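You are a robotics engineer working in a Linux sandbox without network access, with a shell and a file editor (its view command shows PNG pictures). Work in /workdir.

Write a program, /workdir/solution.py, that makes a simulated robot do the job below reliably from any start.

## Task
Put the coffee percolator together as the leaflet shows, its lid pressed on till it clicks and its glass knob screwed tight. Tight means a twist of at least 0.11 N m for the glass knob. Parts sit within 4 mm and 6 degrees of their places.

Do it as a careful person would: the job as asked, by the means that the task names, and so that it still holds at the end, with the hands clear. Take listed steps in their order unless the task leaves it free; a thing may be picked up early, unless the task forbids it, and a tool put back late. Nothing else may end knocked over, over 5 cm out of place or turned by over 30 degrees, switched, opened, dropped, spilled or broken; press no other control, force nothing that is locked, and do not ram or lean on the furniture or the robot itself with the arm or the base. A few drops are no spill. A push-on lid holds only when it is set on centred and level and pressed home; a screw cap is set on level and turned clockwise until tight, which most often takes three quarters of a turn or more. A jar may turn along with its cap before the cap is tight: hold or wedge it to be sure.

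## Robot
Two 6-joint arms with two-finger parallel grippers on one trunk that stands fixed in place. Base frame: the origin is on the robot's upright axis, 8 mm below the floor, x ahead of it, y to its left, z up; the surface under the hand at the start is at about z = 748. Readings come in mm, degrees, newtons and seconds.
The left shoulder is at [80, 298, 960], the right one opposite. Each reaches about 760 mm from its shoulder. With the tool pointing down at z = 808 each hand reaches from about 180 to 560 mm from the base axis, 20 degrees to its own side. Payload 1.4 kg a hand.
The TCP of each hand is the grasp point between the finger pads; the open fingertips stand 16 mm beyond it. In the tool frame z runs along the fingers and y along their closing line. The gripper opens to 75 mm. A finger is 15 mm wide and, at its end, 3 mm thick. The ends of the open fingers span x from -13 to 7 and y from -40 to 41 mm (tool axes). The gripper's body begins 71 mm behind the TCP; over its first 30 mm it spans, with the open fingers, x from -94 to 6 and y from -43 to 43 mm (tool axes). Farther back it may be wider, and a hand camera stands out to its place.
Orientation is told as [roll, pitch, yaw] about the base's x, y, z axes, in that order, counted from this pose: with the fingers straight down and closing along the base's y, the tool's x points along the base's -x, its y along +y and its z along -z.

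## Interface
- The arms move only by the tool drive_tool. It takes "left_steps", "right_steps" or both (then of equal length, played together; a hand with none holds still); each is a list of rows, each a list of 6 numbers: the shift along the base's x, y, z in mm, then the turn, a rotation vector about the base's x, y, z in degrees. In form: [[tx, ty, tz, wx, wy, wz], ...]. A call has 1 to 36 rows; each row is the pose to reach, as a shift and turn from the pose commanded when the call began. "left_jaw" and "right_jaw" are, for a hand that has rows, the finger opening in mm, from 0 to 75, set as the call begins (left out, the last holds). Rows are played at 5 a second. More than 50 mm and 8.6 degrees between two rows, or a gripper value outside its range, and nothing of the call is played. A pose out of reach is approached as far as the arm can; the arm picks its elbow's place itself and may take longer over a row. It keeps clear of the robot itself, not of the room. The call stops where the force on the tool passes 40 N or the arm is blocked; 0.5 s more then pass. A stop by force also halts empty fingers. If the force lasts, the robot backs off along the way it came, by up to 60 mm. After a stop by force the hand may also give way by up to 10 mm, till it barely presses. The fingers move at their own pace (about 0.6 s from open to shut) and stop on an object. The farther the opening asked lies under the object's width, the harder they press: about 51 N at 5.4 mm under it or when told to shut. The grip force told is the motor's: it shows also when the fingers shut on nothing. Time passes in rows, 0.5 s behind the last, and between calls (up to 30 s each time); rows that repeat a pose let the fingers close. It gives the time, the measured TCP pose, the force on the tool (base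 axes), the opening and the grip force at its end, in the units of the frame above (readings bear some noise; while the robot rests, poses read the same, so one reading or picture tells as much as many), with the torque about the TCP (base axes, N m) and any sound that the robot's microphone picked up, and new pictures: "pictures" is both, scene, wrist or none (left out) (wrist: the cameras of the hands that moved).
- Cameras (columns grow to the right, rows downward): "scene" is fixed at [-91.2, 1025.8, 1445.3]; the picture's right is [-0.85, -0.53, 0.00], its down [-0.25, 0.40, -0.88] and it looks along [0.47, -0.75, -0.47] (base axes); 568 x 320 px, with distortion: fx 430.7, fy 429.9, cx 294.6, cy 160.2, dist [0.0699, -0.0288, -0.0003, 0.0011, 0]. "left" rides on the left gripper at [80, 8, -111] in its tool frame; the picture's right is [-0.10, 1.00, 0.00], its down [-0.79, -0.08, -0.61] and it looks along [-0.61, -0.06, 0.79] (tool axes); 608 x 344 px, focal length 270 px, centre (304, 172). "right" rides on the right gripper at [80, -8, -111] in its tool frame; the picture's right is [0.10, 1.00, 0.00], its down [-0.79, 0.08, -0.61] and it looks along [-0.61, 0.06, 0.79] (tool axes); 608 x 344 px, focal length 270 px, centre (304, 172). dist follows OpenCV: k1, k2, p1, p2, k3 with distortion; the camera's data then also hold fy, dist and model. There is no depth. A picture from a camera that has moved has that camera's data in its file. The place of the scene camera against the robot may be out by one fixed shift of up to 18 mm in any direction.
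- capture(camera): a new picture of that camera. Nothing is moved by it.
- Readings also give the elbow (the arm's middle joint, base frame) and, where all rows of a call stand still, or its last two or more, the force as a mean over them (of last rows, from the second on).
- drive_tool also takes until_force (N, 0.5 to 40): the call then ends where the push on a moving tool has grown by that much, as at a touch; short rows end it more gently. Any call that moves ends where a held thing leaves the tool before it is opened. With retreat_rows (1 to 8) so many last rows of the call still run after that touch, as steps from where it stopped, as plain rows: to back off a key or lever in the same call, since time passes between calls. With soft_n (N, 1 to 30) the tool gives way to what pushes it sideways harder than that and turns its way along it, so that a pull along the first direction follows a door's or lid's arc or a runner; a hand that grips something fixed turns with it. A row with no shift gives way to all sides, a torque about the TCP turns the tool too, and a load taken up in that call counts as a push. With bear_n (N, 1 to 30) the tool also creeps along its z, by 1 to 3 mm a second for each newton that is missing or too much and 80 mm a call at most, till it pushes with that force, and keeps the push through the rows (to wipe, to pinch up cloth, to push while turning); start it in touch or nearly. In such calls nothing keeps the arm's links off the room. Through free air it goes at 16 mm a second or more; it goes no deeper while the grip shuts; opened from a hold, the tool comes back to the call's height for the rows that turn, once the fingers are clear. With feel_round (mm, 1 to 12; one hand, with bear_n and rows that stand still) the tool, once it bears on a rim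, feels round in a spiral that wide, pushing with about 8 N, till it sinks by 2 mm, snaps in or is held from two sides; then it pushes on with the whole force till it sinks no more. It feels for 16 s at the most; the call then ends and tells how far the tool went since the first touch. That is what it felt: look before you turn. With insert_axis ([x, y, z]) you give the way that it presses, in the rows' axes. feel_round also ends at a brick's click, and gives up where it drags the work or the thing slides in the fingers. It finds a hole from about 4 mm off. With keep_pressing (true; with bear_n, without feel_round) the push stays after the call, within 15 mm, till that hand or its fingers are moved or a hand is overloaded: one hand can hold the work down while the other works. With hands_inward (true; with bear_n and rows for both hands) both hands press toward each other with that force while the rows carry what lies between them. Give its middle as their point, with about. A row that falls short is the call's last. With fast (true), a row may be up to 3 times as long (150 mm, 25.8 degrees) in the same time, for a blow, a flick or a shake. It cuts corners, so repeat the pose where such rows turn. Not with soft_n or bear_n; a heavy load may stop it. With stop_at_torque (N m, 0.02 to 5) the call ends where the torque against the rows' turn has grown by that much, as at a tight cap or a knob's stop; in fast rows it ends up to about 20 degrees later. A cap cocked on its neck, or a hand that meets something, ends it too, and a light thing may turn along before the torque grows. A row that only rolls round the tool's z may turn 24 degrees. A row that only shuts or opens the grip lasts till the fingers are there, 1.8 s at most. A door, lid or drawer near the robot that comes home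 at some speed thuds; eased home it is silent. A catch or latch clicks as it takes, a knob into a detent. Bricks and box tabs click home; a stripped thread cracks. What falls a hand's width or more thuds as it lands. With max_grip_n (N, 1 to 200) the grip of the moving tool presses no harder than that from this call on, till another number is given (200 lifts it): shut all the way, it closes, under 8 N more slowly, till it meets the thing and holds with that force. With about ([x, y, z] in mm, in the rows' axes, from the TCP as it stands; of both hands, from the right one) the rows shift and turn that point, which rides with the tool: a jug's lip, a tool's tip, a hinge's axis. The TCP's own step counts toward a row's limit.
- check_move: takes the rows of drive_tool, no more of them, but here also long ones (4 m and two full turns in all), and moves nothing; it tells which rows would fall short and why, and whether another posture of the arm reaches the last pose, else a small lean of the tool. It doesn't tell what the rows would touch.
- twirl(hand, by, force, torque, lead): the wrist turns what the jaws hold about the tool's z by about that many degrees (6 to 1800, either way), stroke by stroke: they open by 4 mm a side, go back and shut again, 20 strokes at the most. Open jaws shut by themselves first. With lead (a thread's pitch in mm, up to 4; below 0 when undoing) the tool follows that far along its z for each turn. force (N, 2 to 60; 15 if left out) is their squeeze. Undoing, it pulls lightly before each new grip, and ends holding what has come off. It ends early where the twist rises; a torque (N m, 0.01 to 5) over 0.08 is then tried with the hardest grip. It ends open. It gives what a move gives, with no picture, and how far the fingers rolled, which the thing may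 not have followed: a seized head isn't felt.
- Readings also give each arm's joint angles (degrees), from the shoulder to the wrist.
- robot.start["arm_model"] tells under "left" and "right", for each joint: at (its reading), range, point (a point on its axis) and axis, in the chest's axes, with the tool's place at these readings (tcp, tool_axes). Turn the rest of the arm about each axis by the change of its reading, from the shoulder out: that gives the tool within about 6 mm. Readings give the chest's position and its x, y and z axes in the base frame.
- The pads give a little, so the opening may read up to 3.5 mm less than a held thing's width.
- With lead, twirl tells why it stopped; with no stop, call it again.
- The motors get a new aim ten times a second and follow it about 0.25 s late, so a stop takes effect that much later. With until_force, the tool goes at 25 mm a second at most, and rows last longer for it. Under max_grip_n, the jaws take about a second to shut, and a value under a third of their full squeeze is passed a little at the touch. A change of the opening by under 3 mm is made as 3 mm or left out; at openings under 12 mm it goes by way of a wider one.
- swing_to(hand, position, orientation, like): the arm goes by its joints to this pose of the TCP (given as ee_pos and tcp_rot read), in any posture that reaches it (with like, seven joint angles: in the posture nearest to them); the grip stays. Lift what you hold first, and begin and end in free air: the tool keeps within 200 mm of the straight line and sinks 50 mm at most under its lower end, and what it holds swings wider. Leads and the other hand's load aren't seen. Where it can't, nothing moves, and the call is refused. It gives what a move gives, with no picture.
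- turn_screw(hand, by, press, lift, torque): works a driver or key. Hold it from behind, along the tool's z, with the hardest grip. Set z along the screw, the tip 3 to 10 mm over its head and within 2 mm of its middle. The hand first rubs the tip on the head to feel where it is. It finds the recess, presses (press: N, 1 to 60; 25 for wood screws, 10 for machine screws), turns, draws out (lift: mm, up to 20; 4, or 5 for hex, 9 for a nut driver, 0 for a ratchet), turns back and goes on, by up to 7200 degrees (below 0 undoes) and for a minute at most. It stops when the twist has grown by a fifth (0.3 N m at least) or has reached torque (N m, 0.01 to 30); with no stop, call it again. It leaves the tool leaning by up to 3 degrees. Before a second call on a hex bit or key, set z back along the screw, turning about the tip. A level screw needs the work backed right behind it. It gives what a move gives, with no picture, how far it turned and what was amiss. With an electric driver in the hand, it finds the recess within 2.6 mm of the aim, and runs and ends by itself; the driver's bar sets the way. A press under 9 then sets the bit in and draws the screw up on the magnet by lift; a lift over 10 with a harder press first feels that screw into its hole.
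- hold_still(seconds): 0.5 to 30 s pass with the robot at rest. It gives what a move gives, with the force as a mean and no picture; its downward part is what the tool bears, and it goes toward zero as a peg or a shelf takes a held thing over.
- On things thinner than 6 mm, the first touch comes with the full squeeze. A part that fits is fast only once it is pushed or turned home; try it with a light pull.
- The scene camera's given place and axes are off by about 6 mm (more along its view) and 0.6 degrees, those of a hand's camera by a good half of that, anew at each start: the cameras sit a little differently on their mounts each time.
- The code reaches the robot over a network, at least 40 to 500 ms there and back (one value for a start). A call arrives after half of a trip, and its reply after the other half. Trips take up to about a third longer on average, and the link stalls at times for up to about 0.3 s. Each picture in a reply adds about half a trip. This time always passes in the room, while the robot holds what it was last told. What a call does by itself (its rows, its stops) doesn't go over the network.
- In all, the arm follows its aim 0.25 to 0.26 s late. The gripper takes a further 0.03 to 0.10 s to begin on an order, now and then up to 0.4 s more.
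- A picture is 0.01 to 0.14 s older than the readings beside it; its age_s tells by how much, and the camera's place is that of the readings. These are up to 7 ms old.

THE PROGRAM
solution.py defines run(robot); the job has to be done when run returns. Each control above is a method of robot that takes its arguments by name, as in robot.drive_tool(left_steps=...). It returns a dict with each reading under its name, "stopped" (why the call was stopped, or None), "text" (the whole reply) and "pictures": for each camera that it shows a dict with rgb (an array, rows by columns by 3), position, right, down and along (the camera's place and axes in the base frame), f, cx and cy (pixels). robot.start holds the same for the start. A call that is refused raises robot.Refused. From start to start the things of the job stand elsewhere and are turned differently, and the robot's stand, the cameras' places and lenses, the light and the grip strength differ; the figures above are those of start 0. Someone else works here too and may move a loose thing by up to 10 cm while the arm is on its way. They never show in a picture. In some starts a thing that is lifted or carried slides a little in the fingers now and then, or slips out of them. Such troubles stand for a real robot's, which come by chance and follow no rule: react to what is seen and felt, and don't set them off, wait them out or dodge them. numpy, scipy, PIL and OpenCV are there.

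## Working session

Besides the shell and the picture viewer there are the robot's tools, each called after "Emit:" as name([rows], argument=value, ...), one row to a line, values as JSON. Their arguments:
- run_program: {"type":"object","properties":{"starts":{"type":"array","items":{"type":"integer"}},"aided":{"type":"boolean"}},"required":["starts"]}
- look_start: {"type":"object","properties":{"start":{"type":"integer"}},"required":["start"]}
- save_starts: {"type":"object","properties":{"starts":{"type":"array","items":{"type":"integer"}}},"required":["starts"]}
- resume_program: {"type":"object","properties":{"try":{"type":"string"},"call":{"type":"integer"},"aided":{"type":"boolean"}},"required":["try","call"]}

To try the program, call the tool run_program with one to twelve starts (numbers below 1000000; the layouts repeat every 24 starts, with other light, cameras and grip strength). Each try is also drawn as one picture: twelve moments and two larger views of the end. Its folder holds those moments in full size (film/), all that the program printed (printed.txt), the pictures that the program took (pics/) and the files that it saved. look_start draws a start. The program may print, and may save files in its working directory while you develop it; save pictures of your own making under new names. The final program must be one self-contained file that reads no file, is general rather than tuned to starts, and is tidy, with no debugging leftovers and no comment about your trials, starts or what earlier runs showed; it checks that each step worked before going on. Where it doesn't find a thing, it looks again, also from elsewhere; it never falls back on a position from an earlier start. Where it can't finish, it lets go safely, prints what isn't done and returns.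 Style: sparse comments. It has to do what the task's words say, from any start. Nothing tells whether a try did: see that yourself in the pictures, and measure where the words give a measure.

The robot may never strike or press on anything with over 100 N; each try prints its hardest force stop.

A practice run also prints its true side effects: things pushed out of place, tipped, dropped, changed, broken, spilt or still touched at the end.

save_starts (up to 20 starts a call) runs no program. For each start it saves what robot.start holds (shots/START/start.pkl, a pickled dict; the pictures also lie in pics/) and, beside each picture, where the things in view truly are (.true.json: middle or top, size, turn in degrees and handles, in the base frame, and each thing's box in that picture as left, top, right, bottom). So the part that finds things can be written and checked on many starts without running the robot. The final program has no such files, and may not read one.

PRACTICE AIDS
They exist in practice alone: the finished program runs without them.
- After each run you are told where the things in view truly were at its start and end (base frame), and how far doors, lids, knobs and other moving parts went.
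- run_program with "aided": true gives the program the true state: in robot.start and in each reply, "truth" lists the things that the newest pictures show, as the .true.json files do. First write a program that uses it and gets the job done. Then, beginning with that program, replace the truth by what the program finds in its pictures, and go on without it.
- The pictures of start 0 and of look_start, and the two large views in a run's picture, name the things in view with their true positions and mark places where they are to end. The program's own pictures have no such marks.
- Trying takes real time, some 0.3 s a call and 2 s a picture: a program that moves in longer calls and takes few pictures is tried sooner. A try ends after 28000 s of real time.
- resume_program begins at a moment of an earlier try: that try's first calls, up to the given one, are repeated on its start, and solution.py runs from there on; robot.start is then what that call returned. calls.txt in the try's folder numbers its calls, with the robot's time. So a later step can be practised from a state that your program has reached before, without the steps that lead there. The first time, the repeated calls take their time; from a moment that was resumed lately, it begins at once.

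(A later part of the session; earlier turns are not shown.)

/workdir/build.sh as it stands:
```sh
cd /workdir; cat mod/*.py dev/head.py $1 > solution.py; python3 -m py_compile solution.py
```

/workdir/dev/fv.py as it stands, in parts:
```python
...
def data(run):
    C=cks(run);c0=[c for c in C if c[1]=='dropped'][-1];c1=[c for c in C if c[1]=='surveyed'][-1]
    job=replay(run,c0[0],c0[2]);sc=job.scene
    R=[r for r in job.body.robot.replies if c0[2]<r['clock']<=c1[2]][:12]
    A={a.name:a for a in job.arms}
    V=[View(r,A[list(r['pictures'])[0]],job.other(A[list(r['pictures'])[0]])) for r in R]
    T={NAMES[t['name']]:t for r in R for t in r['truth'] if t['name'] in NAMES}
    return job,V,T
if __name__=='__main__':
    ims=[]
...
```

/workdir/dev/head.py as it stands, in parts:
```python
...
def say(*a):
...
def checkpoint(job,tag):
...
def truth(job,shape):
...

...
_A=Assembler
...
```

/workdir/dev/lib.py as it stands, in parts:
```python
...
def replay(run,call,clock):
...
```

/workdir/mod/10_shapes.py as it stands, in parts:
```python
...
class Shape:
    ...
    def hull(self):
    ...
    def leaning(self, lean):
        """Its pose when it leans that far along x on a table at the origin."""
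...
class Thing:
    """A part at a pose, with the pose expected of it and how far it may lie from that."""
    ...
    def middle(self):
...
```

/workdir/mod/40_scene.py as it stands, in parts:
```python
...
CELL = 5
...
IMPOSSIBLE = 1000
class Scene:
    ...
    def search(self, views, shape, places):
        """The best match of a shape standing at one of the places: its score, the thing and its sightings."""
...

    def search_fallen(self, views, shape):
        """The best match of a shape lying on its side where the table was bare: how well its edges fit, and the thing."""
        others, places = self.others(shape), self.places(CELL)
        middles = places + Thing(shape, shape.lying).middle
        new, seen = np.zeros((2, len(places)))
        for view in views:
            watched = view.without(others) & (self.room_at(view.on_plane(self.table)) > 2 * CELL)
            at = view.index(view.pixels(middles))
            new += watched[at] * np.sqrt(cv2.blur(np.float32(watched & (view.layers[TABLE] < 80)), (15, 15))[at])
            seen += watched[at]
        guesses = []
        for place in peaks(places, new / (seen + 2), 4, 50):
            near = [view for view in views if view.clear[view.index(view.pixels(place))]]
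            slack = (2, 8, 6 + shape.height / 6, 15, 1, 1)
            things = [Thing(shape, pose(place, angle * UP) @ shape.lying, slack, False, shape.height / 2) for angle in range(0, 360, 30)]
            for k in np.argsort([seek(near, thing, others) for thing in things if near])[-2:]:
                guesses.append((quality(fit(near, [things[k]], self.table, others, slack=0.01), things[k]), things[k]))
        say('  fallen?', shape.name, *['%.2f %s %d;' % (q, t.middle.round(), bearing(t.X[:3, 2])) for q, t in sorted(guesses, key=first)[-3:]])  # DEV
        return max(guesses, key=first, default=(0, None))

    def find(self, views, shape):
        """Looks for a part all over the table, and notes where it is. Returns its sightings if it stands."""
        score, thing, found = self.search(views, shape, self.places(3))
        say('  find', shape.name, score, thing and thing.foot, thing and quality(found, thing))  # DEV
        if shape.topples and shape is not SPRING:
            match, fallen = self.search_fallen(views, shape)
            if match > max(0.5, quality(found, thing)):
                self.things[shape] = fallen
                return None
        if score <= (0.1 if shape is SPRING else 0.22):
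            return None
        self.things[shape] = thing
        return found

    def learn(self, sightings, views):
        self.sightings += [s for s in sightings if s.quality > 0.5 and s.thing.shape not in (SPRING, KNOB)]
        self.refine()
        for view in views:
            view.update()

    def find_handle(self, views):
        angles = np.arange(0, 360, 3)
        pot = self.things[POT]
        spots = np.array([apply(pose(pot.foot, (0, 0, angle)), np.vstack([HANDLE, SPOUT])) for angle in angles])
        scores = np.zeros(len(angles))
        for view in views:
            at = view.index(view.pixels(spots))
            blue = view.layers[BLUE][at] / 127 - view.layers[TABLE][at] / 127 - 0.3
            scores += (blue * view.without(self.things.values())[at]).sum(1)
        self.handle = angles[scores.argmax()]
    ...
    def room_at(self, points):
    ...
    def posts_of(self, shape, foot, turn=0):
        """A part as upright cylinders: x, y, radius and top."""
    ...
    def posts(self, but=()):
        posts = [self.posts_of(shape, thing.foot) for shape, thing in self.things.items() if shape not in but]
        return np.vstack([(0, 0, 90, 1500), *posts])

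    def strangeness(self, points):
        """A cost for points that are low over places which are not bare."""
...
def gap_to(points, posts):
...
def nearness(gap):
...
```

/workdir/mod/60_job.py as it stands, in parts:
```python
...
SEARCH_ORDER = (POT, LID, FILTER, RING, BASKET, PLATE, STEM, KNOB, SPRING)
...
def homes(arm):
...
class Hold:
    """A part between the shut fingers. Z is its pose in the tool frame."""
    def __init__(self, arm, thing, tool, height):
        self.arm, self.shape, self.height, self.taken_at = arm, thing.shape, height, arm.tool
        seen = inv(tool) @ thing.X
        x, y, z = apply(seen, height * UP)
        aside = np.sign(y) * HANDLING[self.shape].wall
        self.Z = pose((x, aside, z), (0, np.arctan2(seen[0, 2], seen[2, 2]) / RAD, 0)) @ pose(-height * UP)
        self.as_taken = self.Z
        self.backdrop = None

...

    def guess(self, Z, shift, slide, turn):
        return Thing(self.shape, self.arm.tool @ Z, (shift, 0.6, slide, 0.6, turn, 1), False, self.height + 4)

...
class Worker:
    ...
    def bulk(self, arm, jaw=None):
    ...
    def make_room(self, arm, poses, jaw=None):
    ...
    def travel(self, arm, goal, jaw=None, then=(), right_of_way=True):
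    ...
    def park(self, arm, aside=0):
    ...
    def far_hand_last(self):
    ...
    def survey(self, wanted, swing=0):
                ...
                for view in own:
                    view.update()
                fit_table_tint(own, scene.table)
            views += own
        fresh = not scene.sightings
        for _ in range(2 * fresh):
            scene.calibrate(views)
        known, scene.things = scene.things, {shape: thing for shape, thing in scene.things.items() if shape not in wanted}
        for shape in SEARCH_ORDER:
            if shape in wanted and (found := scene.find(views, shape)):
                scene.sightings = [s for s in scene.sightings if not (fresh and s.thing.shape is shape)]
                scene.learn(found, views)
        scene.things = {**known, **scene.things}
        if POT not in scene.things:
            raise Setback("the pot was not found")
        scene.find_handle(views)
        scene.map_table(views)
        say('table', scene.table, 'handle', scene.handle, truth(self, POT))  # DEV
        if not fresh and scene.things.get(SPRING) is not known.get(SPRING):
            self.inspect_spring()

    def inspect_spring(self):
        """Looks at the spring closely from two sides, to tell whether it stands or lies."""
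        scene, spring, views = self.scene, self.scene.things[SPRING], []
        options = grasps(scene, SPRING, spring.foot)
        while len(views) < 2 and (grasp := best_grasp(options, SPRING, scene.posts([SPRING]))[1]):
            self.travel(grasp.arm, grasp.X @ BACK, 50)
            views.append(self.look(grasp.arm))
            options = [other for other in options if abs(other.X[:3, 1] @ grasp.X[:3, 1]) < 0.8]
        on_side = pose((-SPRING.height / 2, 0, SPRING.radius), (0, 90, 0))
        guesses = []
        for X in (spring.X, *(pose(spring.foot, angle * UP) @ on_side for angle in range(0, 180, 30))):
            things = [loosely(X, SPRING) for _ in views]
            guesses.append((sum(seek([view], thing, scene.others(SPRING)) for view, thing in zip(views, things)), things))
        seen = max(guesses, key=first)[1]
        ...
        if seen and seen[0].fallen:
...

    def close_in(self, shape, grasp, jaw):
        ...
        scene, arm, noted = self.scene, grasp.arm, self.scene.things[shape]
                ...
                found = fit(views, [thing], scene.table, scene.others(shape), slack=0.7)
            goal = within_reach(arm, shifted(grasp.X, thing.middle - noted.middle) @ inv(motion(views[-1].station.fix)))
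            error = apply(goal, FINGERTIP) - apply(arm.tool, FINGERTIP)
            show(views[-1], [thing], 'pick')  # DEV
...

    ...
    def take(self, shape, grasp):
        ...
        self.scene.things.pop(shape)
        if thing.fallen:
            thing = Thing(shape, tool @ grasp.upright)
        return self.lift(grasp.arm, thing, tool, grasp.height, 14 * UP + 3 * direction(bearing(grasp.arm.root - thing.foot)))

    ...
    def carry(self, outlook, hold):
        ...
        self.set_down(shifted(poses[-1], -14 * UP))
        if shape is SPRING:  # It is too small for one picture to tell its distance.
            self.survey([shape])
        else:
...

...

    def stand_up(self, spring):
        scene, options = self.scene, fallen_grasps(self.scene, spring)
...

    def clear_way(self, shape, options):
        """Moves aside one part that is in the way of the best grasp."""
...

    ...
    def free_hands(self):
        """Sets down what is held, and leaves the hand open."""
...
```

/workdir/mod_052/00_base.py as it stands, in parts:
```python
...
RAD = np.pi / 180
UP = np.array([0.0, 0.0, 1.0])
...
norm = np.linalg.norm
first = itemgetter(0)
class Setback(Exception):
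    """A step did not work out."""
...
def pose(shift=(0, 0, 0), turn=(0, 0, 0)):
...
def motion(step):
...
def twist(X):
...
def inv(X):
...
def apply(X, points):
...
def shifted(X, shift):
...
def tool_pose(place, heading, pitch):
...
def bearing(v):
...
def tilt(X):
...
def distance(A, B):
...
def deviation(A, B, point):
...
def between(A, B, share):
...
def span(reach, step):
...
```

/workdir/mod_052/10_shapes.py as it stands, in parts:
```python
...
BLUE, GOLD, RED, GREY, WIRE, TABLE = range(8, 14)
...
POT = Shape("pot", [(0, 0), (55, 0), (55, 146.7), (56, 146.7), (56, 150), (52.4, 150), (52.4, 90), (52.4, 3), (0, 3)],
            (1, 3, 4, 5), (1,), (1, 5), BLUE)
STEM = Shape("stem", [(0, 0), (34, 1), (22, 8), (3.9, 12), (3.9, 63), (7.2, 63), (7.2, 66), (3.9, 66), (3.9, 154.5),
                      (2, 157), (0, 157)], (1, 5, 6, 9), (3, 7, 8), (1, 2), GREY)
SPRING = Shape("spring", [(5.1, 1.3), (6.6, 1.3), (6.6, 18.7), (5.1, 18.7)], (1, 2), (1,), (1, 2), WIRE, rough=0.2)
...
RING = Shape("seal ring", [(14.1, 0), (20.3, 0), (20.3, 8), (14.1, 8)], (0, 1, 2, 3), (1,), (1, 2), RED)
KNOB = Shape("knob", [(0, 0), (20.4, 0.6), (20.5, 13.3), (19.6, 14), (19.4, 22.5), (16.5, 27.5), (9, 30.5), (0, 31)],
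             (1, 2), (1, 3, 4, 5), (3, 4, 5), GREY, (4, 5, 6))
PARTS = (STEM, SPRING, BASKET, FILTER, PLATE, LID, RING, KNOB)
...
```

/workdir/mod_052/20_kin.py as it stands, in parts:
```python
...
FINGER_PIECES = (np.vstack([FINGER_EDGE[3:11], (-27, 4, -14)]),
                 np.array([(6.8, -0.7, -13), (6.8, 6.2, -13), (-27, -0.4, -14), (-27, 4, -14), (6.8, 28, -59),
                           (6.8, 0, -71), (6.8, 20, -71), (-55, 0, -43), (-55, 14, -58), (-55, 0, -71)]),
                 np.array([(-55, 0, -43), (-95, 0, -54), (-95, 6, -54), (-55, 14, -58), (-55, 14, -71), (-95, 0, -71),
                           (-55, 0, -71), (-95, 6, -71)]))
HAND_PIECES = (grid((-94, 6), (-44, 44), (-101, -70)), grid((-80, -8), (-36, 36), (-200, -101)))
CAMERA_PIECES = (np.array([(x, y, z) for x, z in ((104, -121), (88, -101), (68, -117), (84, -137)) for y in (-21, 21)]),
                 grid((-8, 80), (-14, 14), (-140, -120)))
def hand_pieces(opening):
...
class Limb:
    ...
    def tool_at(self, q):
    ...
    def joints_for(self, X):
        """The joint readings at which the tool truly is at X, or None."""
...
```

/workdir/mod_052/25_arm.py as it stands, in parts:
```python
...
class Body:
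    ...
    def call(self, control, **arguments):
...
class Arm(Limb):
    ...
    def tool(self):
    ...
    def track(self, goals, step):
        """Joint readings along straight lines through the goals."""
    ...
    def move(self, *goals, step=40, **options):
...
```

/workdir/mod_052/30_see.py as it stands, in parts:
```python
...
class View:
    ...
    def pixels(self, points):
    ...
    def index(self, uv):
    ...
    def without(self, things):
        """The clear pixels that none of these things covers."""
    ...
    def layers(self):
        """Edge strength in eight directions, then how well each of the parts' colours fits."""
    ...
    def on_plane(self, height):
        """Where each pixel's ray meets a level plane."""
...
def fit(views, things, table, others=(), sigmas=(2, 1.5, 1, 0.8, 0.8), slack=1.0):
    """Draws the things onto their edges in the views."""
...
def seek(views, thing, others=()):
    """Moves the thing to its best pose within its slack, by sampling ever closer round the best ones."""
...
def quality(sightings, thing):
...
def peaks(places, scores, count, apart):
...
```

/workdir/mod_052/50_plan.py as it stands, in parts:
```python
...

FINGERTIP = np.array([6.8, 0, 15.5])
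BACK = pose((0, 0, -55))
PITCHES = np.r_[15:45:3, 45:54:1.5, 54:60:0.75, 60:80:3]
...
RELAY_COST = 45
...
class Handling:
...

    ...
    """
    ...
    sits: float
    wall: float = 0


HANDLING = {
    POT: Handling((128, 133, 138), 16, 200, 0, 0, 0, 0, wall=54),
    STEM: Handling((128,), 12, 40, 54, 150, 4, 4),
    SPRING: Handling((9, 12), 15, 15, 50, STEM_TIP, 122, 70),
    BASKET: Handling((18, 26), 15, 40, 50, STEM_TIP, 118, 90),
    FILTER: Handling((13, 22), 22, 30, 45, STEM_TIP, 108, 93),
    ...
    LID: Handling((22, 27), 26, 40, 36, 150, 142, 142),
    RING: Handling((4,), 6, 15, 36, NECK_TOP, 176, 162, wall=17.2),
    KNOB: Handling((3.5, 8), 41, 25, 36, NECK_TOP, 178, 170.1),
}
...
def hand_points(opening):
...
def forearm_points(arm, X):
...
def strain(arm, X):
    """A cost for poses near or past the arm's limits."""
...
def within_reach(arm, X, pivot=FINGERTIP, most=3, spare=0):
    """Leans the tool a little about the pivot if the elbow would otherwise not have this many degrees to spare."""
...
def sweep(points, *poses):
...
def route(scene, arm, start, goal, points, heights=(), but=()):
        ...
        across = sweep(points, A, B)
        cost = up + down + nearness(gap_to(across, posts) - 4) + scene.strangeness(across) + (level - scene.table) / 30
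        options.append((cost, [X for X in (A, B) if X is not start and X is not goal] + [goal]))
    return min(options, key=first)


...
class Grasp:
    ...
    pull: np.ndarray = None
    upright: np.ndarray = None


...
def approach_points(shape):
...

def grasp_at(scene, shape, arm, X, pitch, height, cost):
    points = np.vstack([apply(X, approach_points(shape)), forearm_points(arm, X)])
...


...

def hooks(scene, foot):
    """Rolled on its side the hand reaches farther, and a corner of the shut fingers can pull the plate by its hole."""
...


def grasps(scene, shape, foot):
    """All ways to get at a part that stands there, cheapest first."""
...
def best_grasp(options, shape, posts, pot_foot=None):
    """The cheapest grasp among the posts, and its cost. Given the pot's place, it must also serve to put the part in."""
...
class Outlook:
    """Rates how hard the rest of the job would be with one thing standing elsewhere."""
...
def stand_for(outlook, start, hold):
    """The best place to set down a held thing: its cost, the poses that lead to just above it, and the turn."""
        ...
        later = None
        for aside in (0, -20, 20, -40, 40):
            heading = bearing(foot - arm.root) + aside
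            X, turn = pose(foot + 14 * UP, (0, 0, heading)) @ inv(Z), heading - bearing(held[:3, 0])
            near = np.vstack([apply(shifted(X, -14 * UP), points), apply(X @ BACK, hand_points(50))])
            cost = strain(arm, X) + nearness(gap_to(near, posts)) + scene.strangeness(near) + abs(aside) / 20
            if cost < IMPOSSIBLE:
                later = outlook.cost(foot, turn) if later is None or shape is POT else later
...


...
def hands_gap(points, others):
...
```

```bash
cd /workdir && python3 - <<'E'
from dev.ed import sub
s=open('mod/40_scene.py').read()
a=s.index('    def search_fallen(');b=s.index('    def learn(')
s=s[:a]+'''    def find(self, views, shape):
        """Looks for a standing part all over the table, and notes where it is."""
        score, thing, found = self.search(views, shape, self.places(3))
        say('  find', shape.name, score, thing and thing.foot, thing and quality(found, thing))  # DEV
        if score <= (0.1 if shape is SPRING else 0.22):
            return []
        self.things[shape] = thing
        return found

    def find_fallen(self, views, shape, to_beat):
        """Looks for a part lying on its side where the table was bare, and notes it if its edges fit better than this."""
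        others, places = self.others(shape), self.places(CELL)
        new, seen = np.zeros((2, len(places)))
        for view in views:
            watched = view.without(others) & (self.room_at(view.on_plane(self.table)) > 2 * CELL)
            at = view.index(view.pixels(places + Thing(shape, shape.lying).middle))
            new += watched[at] * np.sqrt(cv2.blur(np.float32(watched & (view.layers[TABLE] < 80)), (15, 15))[at])
            seen += watched[at]
        slack = (2, 8, 6 + shape.height / 6, 15, 1, 1)
        for place in peaks(places, new / (seen + 2), 3, 50):
            near = [view for view in views if view.clear[view.index(view.pixels(place))]]
            things = [Thing(shape, pose(place, turn * UP) @ shape.lying, slack, False, shape.height / 2) for turn in range(0, 360, 30)]
            for k in np.argsort([seek(near, thing, others) for thing in things if near])[-3:]:
                match = quality(fit(near, [things[k]], self.table, others, slack=0.01), things[k])
                say('  fallen?', shape.name, match, to_beat, things[k].middle.round(), round(bearing(things[k].X[:3, 2])))  # DEV
                if match > to_beat:
                    self.things[shape], to_beat = things[k], match

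'''+s[b:]
open('mod/40_scene.py','w').write(s)
sub('40','''        posts = [self.posts_of(shape, thing.foot) for shape, thing in self.things.items() if shape not in but]
        return np.vstack([(0, 0, 90, 1500), *posts])
''','''        things = [thing for shape, thing in self.things.items() if shape not in but]
        standing = [self.posts_of(thing.shape, thing.foot) for thing in things if not thing.fallen]
        lying = [(x, y, thing.shape.radius + 2, 2 * z - self.table)
                 for thing in things if thing.fallen for x, y, z in (thing.foot, thing.middle, thing.top)]
        return np.vstack([(0, 0, 90, 1500), *standing, *lying])
''')
# ---- planning
sub('50','''    wall: float = 0
''','''    wall: float = 0
    fallen_grips: tuple = ()
''')
sub('50','54, 150, 4, 4),','54, 150, 4, 4, fallen_grips=(128, 95, 35)),')
sub('50','122, 70),','122, 70, fallen_grips=(10,)),')
sub('50','wall=17.2),','wall=17.2, fallen_grips=(4,)),')
sub('50','178, 170.1),','178, 170.1, fallen_grips=(7,)),')
s=open('mod/50_plan.py').read()
a=s.index('def grasp_at(');b=s.index('def hooks(')
s=s[:a]+'''def grounding(scene, X):
    gap = apply(X, np.vstack([CAMERA_PIECES[0], HAND_PIECES[0], FINGER_PIECES[2]]))[:, 2].min() - scene.table
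    return max(10 - gap, 0) ** 2 / 4 + IMPOSSIBLE * (gap < 1)


def grasp_at(scene, shape, arm, X, pitch, height, cost):
    points = np.vstack([apply(X, approach_points(shape)), forearm_points(arm, X)])
    cost += grounding(scene, X) + scene.strangeness(points)
    return Grasp(arm, X, pitch, height, cost, points[points[:, 2] < max(scene.table + 230, X[2, 3])])


def fallen_grasps(scene, thing, end):
    """Ways to grip a lying part with the hand heading to its top (end 0) or foot (180), best for standing it up first."""
    shape, handling, axis = thing.shape, HANDLING[thing.shape], thing.X[:3, 2]
    fingers = np.vstack(hand_pieces(handling.width + 22)[:2]) + (0, 0, 3)
    skews = (0, -25, 25) if shape is SPRING else (0,)
    options = []
    for height, side, aside, roll, pitch in product(handling.fallen_grips, {-handling.wall, handling.wall}, skews, span(30, 15),
                                                    range(-26, 60, 6)):
        X = pose(apply(thing.X, height * UP), roll * axis) @ tool_pose((0, 0, 0), bearing(axis) + end + aside, pitch)
        X = X @ pose((0, side, 0) - PAD)
        too_low = max(scene.table + 2 - apply(X, fingers)[:, 2].min(), 0)
        X = shifted(X, too_low * UP)
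        for arm in scene.arms:
            cost = 2 * max(strain(arm, X), strain(arm, X @ BACK)) + abs(aside) / 3 + abs(roll) / 3 + too_low
            if cost < IMPOSSIBLE and too_low < 5:
                grasp = grasp_at(scene, shape, arm, X, 0, height, cost + (58 - pitch if end else pitch + 26))
                if shape is STEM:
                    grasp.cost += nearness(hands_gap(grasp.points, apply(thing.X, shape.hull[shape.hull[:, 2] < 10])) - 3)
                options.append(grasp)
    return sorted(options, key=lambda grasp: grasp.cost)


'''+s[b:]
open('mod/50_plan.py','w').write(s)
sub('50','''    upright: np.ndarray = None
''','')
sub('50','''FINGERTIP = np.array([6.8, 0, 15.5])
''','''FINGERTIP, PAD = np.array([6.8, 0, 15.5]), np.array([1, 0, 8])
''')
sub('50','''        for aside in (0, -20, 20, -40, 40):
            heading = bearing(foot - arm.root) + aside
            X, turn = pose(foot + 14 * UP, (0, 0, heading)) @ inv(Z), heading - bearing(held[:3, 0])
            near = np.vstack([apply(shifted(X, -14 * UP), points), apply(X @ BACK, hand_points(50))])
            cost = strain(arm, X) + nearness(gap_to(near, posts)) + scene.strangeness(near) + abs(aside) / 20
''','''        for cost, aside, lean in hold.stances():
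            heading = bearing(foot - arm.root) + aside
            down, turn = pose(foot, (0, 0, heading)) @ shape.leaning(lean) @ inv(Z), heading - bearing(held[:3, 0])
            X = shifted(down, 14 * UP)
            near = np.vstack([apply(down, points), apply(X @ BACK, hand_points(50))])
            cost += strain(arm, X) + grounding(scene, down) + nearness(gap_to(near, posts)) + scene.strangeness(near)
''')
sub('50','''        cost = up + down + nearness(gap_to(across, posts) - 4) + scene.strangeness(across) + (level - scene.table) / 30
''','''        cost = up + down + nearness(gap_to(across, posts) - 4) + scene.strangeness(across) + (level - scene.table) / 30
        cost += IMPOSSIBLE * (across[:, 2].min() < scene.table + 10)
''')
# ---- job
sub('60','''        self.as_taken = self.Z
''','''        self.as_taken, self.fallen = self.Z, thing.fallen
''')
sub('60','''    def guess(self, Z''','''    def stances(self):
        """Costs, turns and leans to set the part down in. It rights itself from a small lean; laid down, it is only nearer."""
        if not self.fallen:
            return [(abs(turn) / 20, turn, 0) for turn in (0, -20, 20, -40, 40)]
        way = -np.sign(self.Z[0, 2])
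        standing = [(abs(turn) / 20 + lean ** 2 / 12, turn, way * lean) for turn in span(100, 25) for lean in (0, 8, 16, 24)]
        return standing + [(4 * RELAY_COST, turn, way * self.shape.topples) for turn in (-90, 90)]

    def guess(self, Z''')
sub('60','''        for shape in SEARCH_ORDER:
            if shape in wanted and (found := scene.find(views, shape)):
                scene.sightings = [s for s in scene.sightings if not (fresh and s.thing.shape is shape)]
                scene.learn(found, views)
''','''        matches = dict.fromkeys(wanted, 0)
        for shape in SEARCH_ORDER:
            if shape in wanted and (found := scene.find(views, shape)):
                matches[shape] = quality(found, scene.things[shape])
                scene.sightings = [s for s in scene.sightings if not (fresh and s.thing.shape is shape)]
                scene.learn(found, views)
        for shape in (STEM, KNOB, RING):
            if not fresh and matches.get(shape, 1) < 0.68:
                scene.find_fallen(views, shape, max(matches[shape], 0.5))
''')
sub('60','''        on_side = pose((-SPRING.height / 2, 0, SPRING.radius), (0, 90, 0))
''','')
sub('60','@ on_side for','@ SPRING.lying for')
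sub('60','''            goal = within_reach(arm, shifted(grasp.X, thing.middle - noted.middle) @ inv(motion(views[-1].station.fix)))
''','''            moved = deviation(thing.X, noted.X, grasp.height * UP)[:3]
            goal = within_reach(arm, shifted(grasp.X, moved) @ inv(motion(views[-1].station.fix)))
''')
sub('60','''        if thing.fallen:
            thing = Thing(shape, tool @ grasp.upright)
''','')
sub('60','''        if shape is SPRING:  # It is too small for one picture to tell its distance.
''','''        if shape is SPRING or hold.fallen:  # One picture can't tell where these are.
''')
s=open('mod/60_job.py').read()
a=s.index('    def stand_up(');b=s.index('    def clear_way(')
s=s[:a]+'''    def stand_up(self, thing):
        scene, shape, outlook = self.scene, thing.shape, Outlook(self.scene, thing.shape)
        ends, plans = [fallen_grasps(scene, thing, end) for end in (0, 180)], [(IMPOSSIBLE, None)]
        for options, arm, height in product(ends, self.arms, HANDLING[shape].fallen_grips):
            effort, grasp = best_grasp([g for g in options if g.arm is arm and g.height == height], shape, scene.posts([shape]))
            if grasp is not None:
                plans.append((effort + stand_for(outlook, shifted(grasp.X, 14 * UP), Hold(arm, thing, grasp.X, height))[0], grasp))
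        say('stand up', shape.name, [round(p[0]) for p in plans], truth(self, shape))  # DEV
        if grasp := min(plans, key=first)[1]:
            self.carry(outlook, self.take(shape, grasp))
        elif not any(self.clear_way(shape, options) for options in ends):
            raise Setback(f"the fallen {shape.name} is out of reach")

'''+s[b:]
open('mod/60_job.py','w').write(s)
E
cat > dev/fp.py <<'E'
# kinematic test of standing up fallen parts
from dev.fv import *
import dev.lib as L
L.say=lambda*a:0;L.truth=lambda*a:0
from multiprocessing import Pool
class Done(Exception): pass
def one(a):
    name,seed=a;shape=getattr(L,name);rng=np.random.default_rng(seed)
    run='048_start%d'%(0,1,2,5,7,8,10,11)[seed%8]
    c=[c for c in cks(run) if c[1]=='surveyed'][-1];job=replay(run,c[0],c[2]);sc=job.scene
    if shape is not STEM:
        for s in PARTS[:PARTS.index(shape)]: sc.things.pop(s,None)
    if shape in(KNOB,RING): sc.things[POT]=Thing(POT,pose((480,rng.uniform(-60,60),sc.table)))
    sc.things.pop(shape,None)
    while 1:
        p=np.array([rng.uniform(330,650),rng.uniform(-300,300),sc.table]);yaw=rng.uniform(-180,180)
        t=Thing(shape,pose(p,yaw*UP)@shape.lying);H=np.linspace(t.foot,t.top,9)
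        if sc.room_at(H).min()>30 and gap_to(H*(1,1,0),sc.posts())>shape.radius: break
    sc.things[shape]=t
    Q={arm.name:arm.joints_for(homes(arm)[0]) for arm in job.arms};bad=[]
    Arm.q=property(lambda s:Q[s.name]);Arm.opening=property(lambda s:40)
    def follow(s,track,**k):
        X=[s.tool_at(q) for q in [s.q,*track]];Q[s.name]=track[-1]
        jump=max(norm(twist(B@inv(A))[3:]) for A,B in zip(X,X[1:]));far=max(norm((B-A)[:3,3]) for A,B in zip(X,X[1:]))
        P=sweep(job.bulk(s),*X);g=gap_to(P,sc.posts([shape]));z=P[:,2].min()-sc.table
        if jump>15 or far>100 or g<3 or z<-3: bad.append('%s j%d f%d g%d z%d'%(stage[0],jump,far,g,z))
    Arm.follow=follow;stage=['go'];out=[]
    def take(shape,g):
        stage[0]='go';job.travel(g.arm,g.X@BACK,60,then=[g.X]);g.arm.move(g.X);t=sc.things.pop(shape);job.hold=Hold(g.arm,t,g.X,g.height);g.arm.move(shifted(g.X,14*UP));stage[0]='carry'
        out.append('%s h%d c%d e%d'%(g.arm.name[0],g.height,g.cost,np.arctan2(-job.hold.Z[0,2],-job.hold.Z[2,2])/RAD));return job.hold
    def set_down(tool):
        h=job.hold;h.arm.move(tool);job.hold=None;X=tool@h.Z;out.append('lean %d'%tilt(X))
        sc.things[shape]=Thing(shape,pose((*Thing(shape,X).middle[:2],sc.table),bearing(X[:3,2])*UP)@shape.lying if tilt(X)>45 else pose((*X[:2,3],sc.table)));stage[0]='back';h.arm.move(h.arm.tool@BACK)
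    def survey(w):
        for arm in job.far_hand_last(): job.park(arm)
    job.take,job.set_down,job.survey,job.clear_way=take,set_down,survey,lambda*a:False
    t0=time.time()
    try:
        for k in range(3):
            if sc.things[shape].fallen: job.stand_up(sc.things[shape])
    except Setback as e: out.append(str(e))
    return '%d %s %d %s %s %.0fs'%(seed,p[:2].round(),yaw,out,bad,time.time()-t0)
if __name__=='__main__':
    with Pool(2) as P:
        for r in P.imap(one,[(sys.argv[1],k) for k in range(int(sys.argv[2]))]): print(r)
E
time python3 -m dev.fp KNOB 16
```

```text
0 [341. 138.] -116 ['l h7 c12 e75', 'lean 23'] [] 10s
1 [571.  23.] -61 ['the fallen knob is out of reach'] [] 0s
2 [426. 189.] -146 ['l h7 c24 e-55', 'lean 24', 'a pose is out of reach'] [] 6s
3 [406. 181.] 29 ['l h7 c6 e70', 'lean 15'] [] 10s
4 [494. 286.] -150 ['l h7 c6 e-38', 'lean 7'] [] 4s
5 [347. -70.] -32 ['r h7 c0 e64', 'lean 15'] [] 9s
6 [440. -79.] -45 ['the fallen knob is out of reach'] [] 0s
7 [ 427. -133.] -88 ['r h7 c6 e-38', 'lean 7'] [] 9s
8 [ 646. -109.] 103 ['r h7 c99 e-103', 'lean 90', 'r h7 c32 e81', 'lean 90', 'r h7 c17 e75', 'lean 23'] [] 16s
9 [559. 249.] 129 ['l h7 c22 e-38', 'lean 7', 'a pose is out of reach'] [] 4s
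10 [396. 197.] -126 ['l h7 c12 e75', 'lean 23'] [] 10s
11 [490.  61.] -169 ['l h7 c68 e-86', 'lean 90', 'r h7 c29 e-56', 'lean 24'] [] 12s
12 [ 442. -162.] 61 ['r h7 c48 e112', 'lean 90', 'r h7 c9 e64', 'lean 15'] [] 15s
13 [604. 187.] -85 ['l h7 c35 e94', 'lean 90', 'l h7 c0 e64', 'lean 15'] [] 13s
14 [559. -20.] 26 ['the fallen knob is out of reach'] [] 0s
15 [591. -93.] -163 ['r h7 c6 e-37', 'lean 7'] [] 6s
real	1m5.353s
user	2m5.531s
sys	0m0.373s
```

```bash
cd /workdir && python3 - <<'E'
from dev.ed import sub
sub('50','''            cost += strain(arm, X) + grounding(scene, down) + nearness(gap_to(near, posts)) + scene.strangeness(near)
''','''            cost += strain(arm, np.array([X, down @ BACK])).max() + grounding(scene, down)
            cost += nearness(gap_to(near, posts)) + scene.strangeness(near)
''')
E
python3 -m dev.fp KNOB 10; python3 -m dev.fp STEM 12;  python3 -m dev.fp SPRING 12; python3 -m dev.fp RING 6
```

```text
0 [341. 138.] -116 ['l h7 c12 e75', 'lean 23'] [] 10s
1 [571.  23.] -61 ['the fallen knob is out of reach'] [] 0s
2 [426. 189.] -146 ['l h7 c24 e-55', 'lean 24'] [] 6s
3 [406. 181.] 29 ['l h7 c6 e70', 'lean 15'] [] 9s
4 [494. 286.] -150 ['l h7 c6 e-38', 'lean 7'] [] 4s
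5 [347. -70.] -32 ['r h7 c0 e64', 'lean 15'] [] 9s
6 [440. -79.] -45 ['the fallen knob is out of reach'] [] 0s
7 [ 427. -133.] -88 ['r h7 c6 e-38', 'lean 7'] [] 9s
8 [ 646. -109.] 103 ['r h7 c99 e-103', 'lean 90', 'r h7 c32 e81', 'lean 90', 'r h7 c17 e75', 'lean 23'] [] 16s
9 [559. 249.] 129 ['l h7 c22 e-38', 'lean 7'] [] 4s
0 [357. 200.] 103 ['l h95 c12 e87', 'lean 7'] ['carry j132 f162 g36 z13'] 16s
1 [439.  26.] -109 ['l h95 c5 e74', 'lean 0'] ['back j0 f27 g0 z32'] 17s
2 [ 414. -121.] 113 ['r h95 c5 e74', 'lean 8'] [] 14s
3 [602. -64.] -7 ['l h95 c77 e147', 'lean 101', 'l h95 c5 e74', 'lean 0'] [] 21s
4 [618. 274.] 84 ['l h35 c5 e74', 'lean 15'] ['back j0 f27 g0 z27'] 11s
5 [588. 185.] 5 ['l h35 c36 e105', 'lean 101', 'l h95 c8 e81', 'lean 7'] [] 25s
6 [648. 201.] -158 ['l h35 c17 e-54', 'lean 7'] [] 6s
7 [ 402. -120.] 134 ['r h95 c6 e81', 'lean 7'] [] 20s
8 [456.  70.] -17 ['r h35 c10 e74', 'lean 15'] [] 11s
9 [470.  -9.] -156 ['l h95 c0 e74', 'lean 0'] ['back j0 f27 g0 z32'] 16s
10 [636. 195.] -58 ['l h35 c40 e105', 'lean 101', 'l h128 c25 e74', 'lean 0'] [] 17s
11 [617. -42.] -126 ['l h35 c36 e87', 'lean 24'] [] 7s
0 [ 534. -138.] -165 ['r h10 c16 e-44', 'lean 15'] [] 6s
1 [595. -54.] 17 ['r h10 c85 e135', 'lean 90', 'l h10 c10 e-37', 'lean 7'] [] 19s
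2 [ 414. -121.] 113 ['r h10 c11 e64', 'lean 15'] [] 13s
3 [ 357. -158.] 108 ['r h10 c28 e64', 'lean 15'] [] 11s
4 [632.   7.] 171 ['the fallen spring is out of reach'] [] 2s
5 [588. 185.] 5 ['l h10 c52 e112', 'lean 90', 'l h10 c33 e94', 'lean 90', 'l h10 c21 e70', 'lean 15'] [] 30s
6 [502. -94.] -47 ['the fallen spring is out of reach'] [] 2s
7 [ 402. -120.] 134 ['r h10 c10 e64', 'lean 15'] [] 14s
8 [435. 292.] -65 ['l h10 c52 e112', 'lean 90', 'l h10 c19 e-38', 'lean 8'] [] 20s
9 [605. 251.] -170 ['l h10 c40 e-67', 'lean 90', 'l h10 c4 e64', 'lean 15'] [] 22s
10 [378.   8.] -131 ['l h10 c29 e81', 'lean 90', 'l h10 c7 e64', 'lean 16'] ['carry j102 f124 g13 z13'] 21s
11 [371.  -0.] 36 ['l h10 c25 e-43', 'lean 7'] ['carry j119 f56 g18 z14'] 9s
0 [563.  26.] 156 ['the fallen seal ring is out of reach'] [] 0s
1 [571.  23.] -61 ['l h4 c78 e135', 'lean 90', 'l h4 c17 e75', 'lean 23'] [] 11s
2 [426. 189.] -146 ['l h4 c24 e-55', 'lean 24'] [] 9s
3 [406. 181.] 29 ['l h4 c5 e64', 'lean 15'] [] 9s
4 [494. 286.] -150 ['l h4 c6 e-38', 'lean 7'] [] 6s
5 [589.   9.] -77 ['r h4 c30 e-32', 'lean 0'] ['carry j99 f123 g8 z13'] 6s
```

```bash
cd /workdir && python3 - <<'E'
from dev.ed import sub
sub('50','''apply(X @ BACK, hand_points(50))''','''apply(down @ BACK, hand_points(50))''')
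sub('50','''        cost += IMPOSSIBLE * (across[:, 2].min() < scene.table + 10)
''','''        cost += strain(arm, between(A, B, 0.5)) + IMPOSSIBLE * (across[:, 2].min() < scene.table + 10)
''')
E
cat > dev/lay.py <<'E'
_ST=Hold.stances
def _asm(self):
    self.survey(SEARCH_ORDER)
    sc=self.scene
    rng=np.random.default_rng(int(abs(self.body.robot.start['left_ee_pos'][0])*10))
    for shape,lean in ((KNOB,72),(STEM,60),(SPRING,65),(RING,84)):
        try:
            if shape not in sc.things: continue
            t=sc.things[shape]
            G=[g for g in grasps(sc,shape,t.foot) if PITCHES[g.pitch]>lean-30]
            g=best_grasp(G,shape,sc.posts([shape]))[1]
            if g is None: say('NOGRASP',shape.name);continue
            h=self.take(shape,g)
            turns=rng.uniform(-105,105,12)
            h.stances=lambda:[(8*k,a,lean) for k,a in enumerate(turns)]
            ol=Outlook(sc,shape);ol.cost=lambda f,t:rng.uniform(0,40)
            _,poses,_t=stand_for(ol,h.arm.tool,h)
            del h.stances
            if poses is None: raise Setback('no lay')
            self.make_room(h.arm,poses);h.arm.move(*poses,step=25);self.set_down(shifted(poses[-1],-12*UP))
            checkpoint(self,'dropped')
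            self.survey(SEARCH_ORDER)
            checkpoint(self,'surveyed')
            say('LAID',shape.name,tilt(sc.things[shape].X),sc.things[shape].middle,truth(self,shape))
        except Setback as e:
            say('SETBACK lay',e);self.free_hands();continue
        for k in range(4):
            try:
                if shape not in sc.things or not sc.things[shape].fallen: break
                self.stand_up(sc.things[shape])
            except Setback as e:
                say('SETBACK',e);self.free_hands();self.survey(SEARCH_ORDER)
            self.body.call('capture',camera='scene')
            say('AFTER',shape.name,shape in sc.things and tilt(sc.things[shape].X),truth(self,shape))
_A.assemble=_asm
E
python3 -m dev.fp STEM 4; sh build.sh dev/lay.py
```

```text
0 [357. 200.] 103 ['l h35 c5 e74', 'lean 15'] [] 16s
1 [439.  26.] -109 ['l h95 c5 e74', 'lean 0'] [] 18s
2 [ 414. -121.] 113 ['r h95 c5 e74', 'lean 8'] [] 14s
3 [602. -64.] -7 ['l h95 c77 e147', 'lean 101', 'l h95 c5 e74', 'lean 0'] [] 23s
```

Emit:
run_program(starts=[2,6,13,14], aided=true)

```text
start 2: the program ran to its end; ended at 921 s after 368 calls; force stops 0; side effects: none; picture: runs/053_start2/film.png
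truly, at the start (base frame, mm): percolator pot middle [585.0, 31.0, 820.0], turned 9.0 degrees; pump stem middle [652.0, 197.0, 823.0], turned -23.0 degrees; stem spring middle [384.0, -170.0, 755.0], turned -76.0 degrees; coffee basket middle [452.0, 301.0, 765.0], turned -12.0 degrees; mesh filter middle [424.0, 112.0, 762.0], turned -176.0 degrees; spreader plate middle [636.0, -101.0, 752.0], turned -85.0 degrees; seal ring middle [474.0, 201.0, 749.0], turned -93.0 degrees; percolator lid middle [492.0, -122.0, 764.0], turned -83.0 degrees; glass knob middle [446.0, 6.0, 761.0], turned 10.0 degrees; rubber grommet middle [473.0, -428.0, 751.0], turned -87.0 degrees; rubber grommet middle [476.0, -480.0, 751.0], turned -87.0 degrees; burner thumb nut middle [478.0, -537.0, 751.0], turned -87.0 degrees; large burner cap middle [558.0, -413.0, 749.0], turned -87.0 degrees; large flame ring middle [557.0, -502.0, 749.0], turned -87.0 degrees; large burner head middle [561.0, -590.0, 756.0], turned -87.0 degrees; cover thumb nut middle [407.0, 488.0, 751.0], turned -87.0 degrees
truly, at the end (base frame, mm): percolator pot middle [585.0, 31.0, 820.0], turned 9.0 degrees; pump stem middle [435.0, 288.0, 794.0], turned 58.0 degrees; stem spring middle [431.0, 35.0, 752.0], turned 43.0 degrees; coffee basket middle [453.0, 301.0, 765.0], turned -12.0 degrees; mesh filter middle [424.0, 112.0, 762.0], turned -176.0 degrees; spreader plate middle [636.0, -101.0, 752.0], turned -85.0 degrees; seal ring middle [376.0, -126.0, 749.0], turned 129.0 degrees; percolator lid middle [492.0, -122.0, 764.0], turned -83.0 degrees; glass knob middle [391.0, -24.0, 760.0], turned -63.0 degrees; cover thumb nut middle [407.0, 488.0, 751.0], turned -87.0 degrees; rubber grommet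 middle [473.0, -428.0, 751.0], turned -87.0 degrees; rubber grommet middle [476.0, -480.0, 751.0], turned -87.0 degrees; cover thumb nut middle [403.0, 563.0, 751.0], turned -87.0 degrees; burner thumb nut middle [478.0, -537.0, 751.0], turned -87.0 degrees; large burner cap middle [558.0, -413.0, 749.0], turned -87.0 degrees; panel cover middle [584.0, 441.0, 776.0], turned 3.0 degrees
Not fitted: stem, spring, basket, filter, plate, lid, seal ring, knob

start 6: the program ran to its end; ended at 720 s after 320 calls; force stops 0; side effects: perk stem on the floor; picture: runs/053_start6/film.png
truly, at the start (base frame, mm): percolator pot middle [573.0, -56.0, 822.0], turned -19.0 degrees; pump stem middle [678.0, 258.0, 826.0], turned -94.0 degrees; stem spring middle [421.0, 62.0, 757.0], turned -62.0 degrees; coffee basket middle [517.0, 212.0, 767.0], turned -161.0 degrees; mesh filter middle [378.0, 289.0, 764.0], turned 158.0 degrees; seal ring middle [548.0, 88.0, 751.0], turned 54.0 degrees; percolator lid middle [388.0, -205.0, 766.0], turned 4.0 degrees; glass knob middle [316.0, 11.0, 763.0], turned -161.0 degrees; cover thumb nut middle [383.0, 517.0, 753.0], turned -90.0 degrees; cover thumb nut middle [382.0, 442.0, 753.0], turned -90.0 degrees; spares holder middle [389.0, 717.0, 757.0], turned -90.0 degrees; panel cover middle [557.0, 386.0, 779.0], turned 0.0 degrees; fuse panel middle [553.0, 606.0, 798.0], turned -90.0 degrees
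truly, at the end (base frame, mm): 
Not fitted: stem, spring, basket, filter, plate, lid, seal ring, knob

start 13: the program ran to its end; ended at 1436 s after 549 calls; force stops 0; side effects: none; picture: runs/053_start13/film.png
truly, at the start (base frame, mm): percolator pot middle [598.0, 10.0, 822.0], turned -33.0 degrees; pump stem middle [630.0, 184.0, 826.0], turned 112.0 degrees; stem spring middle [331.0, 75.0, 757.0], turned 53.0 degrees; coffee basket middle [473.0, 221.0, 767.0], turned 94.0 degrees; mesh filter middle [325.0, 323.0, 764.0], turned 172.0 degrees; spreader plate middle [609.0, -161.0, 754.0], turned 15.0 degrees; seal ring middle [335.0, -37.0, 751.0], turned -144.0 degrees; percolator lid middle [435.0, -192.0, 766.0], turned -3.0 degrees; glass knob middle [440.0, 23.0, 763.0], turned -43.0 degrees; rubber grommet middle [387.0, -482.0, 754.0], turned -91.0 degrees; rubber grommet middle [385.0, -534.0, 754.0], turned -91.0 degrees; burner thumb nut middle [384.0, -591.0, 753.0], turned -91.0 degrees; large burner cap middle [472.0, -473.0, 751.0], turned -91.0 degrees; cover thumb nut middle [385.0, 437.0, 753.0], turned -91.0 degrees; large flame ring middle [465.0, -562.0, 752.0], turned -91.0 degrees; panel cover middle [559.0, 377.0, 779.0], turned -1.0 degrees
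truly, at the end (base frame, mm): percolator pot middle [609.0, 5.0, 822.0], turned -33.0 degrees; pump stem middle [376.0, 29.0, 826.0], turned 29.0 degrees; stem spring middle [518.0, -130.0, 757.0], turned 139.0 degrees; coffee basket middle [473.0, 221.0, 767.0], turned 94.0 degrees; mesh filter middle [325.0, 323.0, 764.0], turned 172.0 degrees; spreader plate middle [609.0, -161.0, 754.0], turned 15.0 degrees; seal ring middle [527.0, -73.0, 768.0], turned 19.0 degrees; percolator lid middle [435.0, -192.0, 766.0], turned -3.0 degrees; glass knob middle [451.0, 95.0, 768.0], turned 73.0 degrees; cover thumb nut middle [385.0, 437.0, 753.0], turned -91.0 degrees; rubber grommet middle [387.0, -482.0, 754.0], turned -91.0 degrees; cover thumb nut middle [387.0, 512.0, 753.0], turned -91.0 degrees; rubber grommet middle [385.0, -534.0, 754.0], turned -91.0 degrees; large burner cap middle [472.0, -473.0, 751.0], turned -91.0 degrees; panel cover middle [559.0, 377.0, 779.0], turned -1.0 degrees; burner thumb nut middle [384.0, -591.0, 753.0], turned -91.0 degrees
Not fitted: stem, spring, basket, filter, plate, lid, seal ring, knob

start 14: the program ran to its end; ended at 1474 s after 587 calls; force stops 0; side effects: none; picture: runs/053_start14/film.png
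truly, at the start (base frame, mm): percolator pot middle [703.0, -53.0, 823.0], turned -146.0 degrees; pump stem middle [680.0, 235.0, 827.0], turned -129.0 degrees; stem spring middle [498.0, 44.0, 758.0], turned 154.0 degrees; coffee basket middle [598.0, 107.0, 768.0], turned -86.0 degrees; mesh filter middle [480.0, 252.0, 765.0], turned -97.0 degrees; spreader plate middle [721.0, -235.0, 755.0], turned -167.0 degrees; seal ring middle [473.0, -49.0, 752.0], turned 87.0 degrees; percolator lid middle [490.0, -183.0, 767.0], turned 60.0 degrees; glass knob middle [457.0, 150.0, 764.0], turned 173.0 degrees; cover thumb nut middle [483.0, 488.0, 754.0], turned -88.0 degrees; cover thumb nut middle [486.0, 413.0, 754.0], turned -88.0 degrees; rubber grommet middle [544.0, -504.0, 755.0], turned -88.0 degrees; rubber grommet middle [546.0, -556.0, 755.0], turned -88.0 degrees; spares holder middle [481.0, 688.0, 758.0], turned -88.0 degrees; large burner cap middle [629.0, -490.0, 752.0], turned -88.0 degrees
truly, at the end (base frame, mm): percolator pot middle [703.0, -53.0, 823.0], turned -146.0 degrees; pump stem middle [433.0, 479.0, 767.0], turned 14.0 degrees; stem spring middle [447.0, 99.0, 755.0], turned 158.0 degrees; coffee basket middle [598.0, 107.0, 768.0], turned -86.0 degrees; mesh filter middle [480.0, 252.0, 765.0], turned -97.0 degrees; spreader plate middle [721.0, -235.0, 755.0], turned -167.0 degrees; seal ring middle [498.0, 145.0, 769.0], turned 156.0 degrees; percolator lid middle [490.0, -183.0, 767.0], turned 60.0 degrees; glass knob middle [456.0, -247.0, 767.0], turned 165.0 degrees; cover thumb nut middle [486.0, 413.0, 754.0], turned -88.0 degrees; rubber grommet middle [544.0, -504.0, 755.0], turned -88.0 degrees; rubber grommet middle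 [546.0, -556.0, 755.0], turned -88.0 degrees; panel cover middle [662.0, 367.0, 780.0], turned 0.0 degrees
Not fitted: stem, spring, basket, filter, plate, lid, seal ring, knob
```

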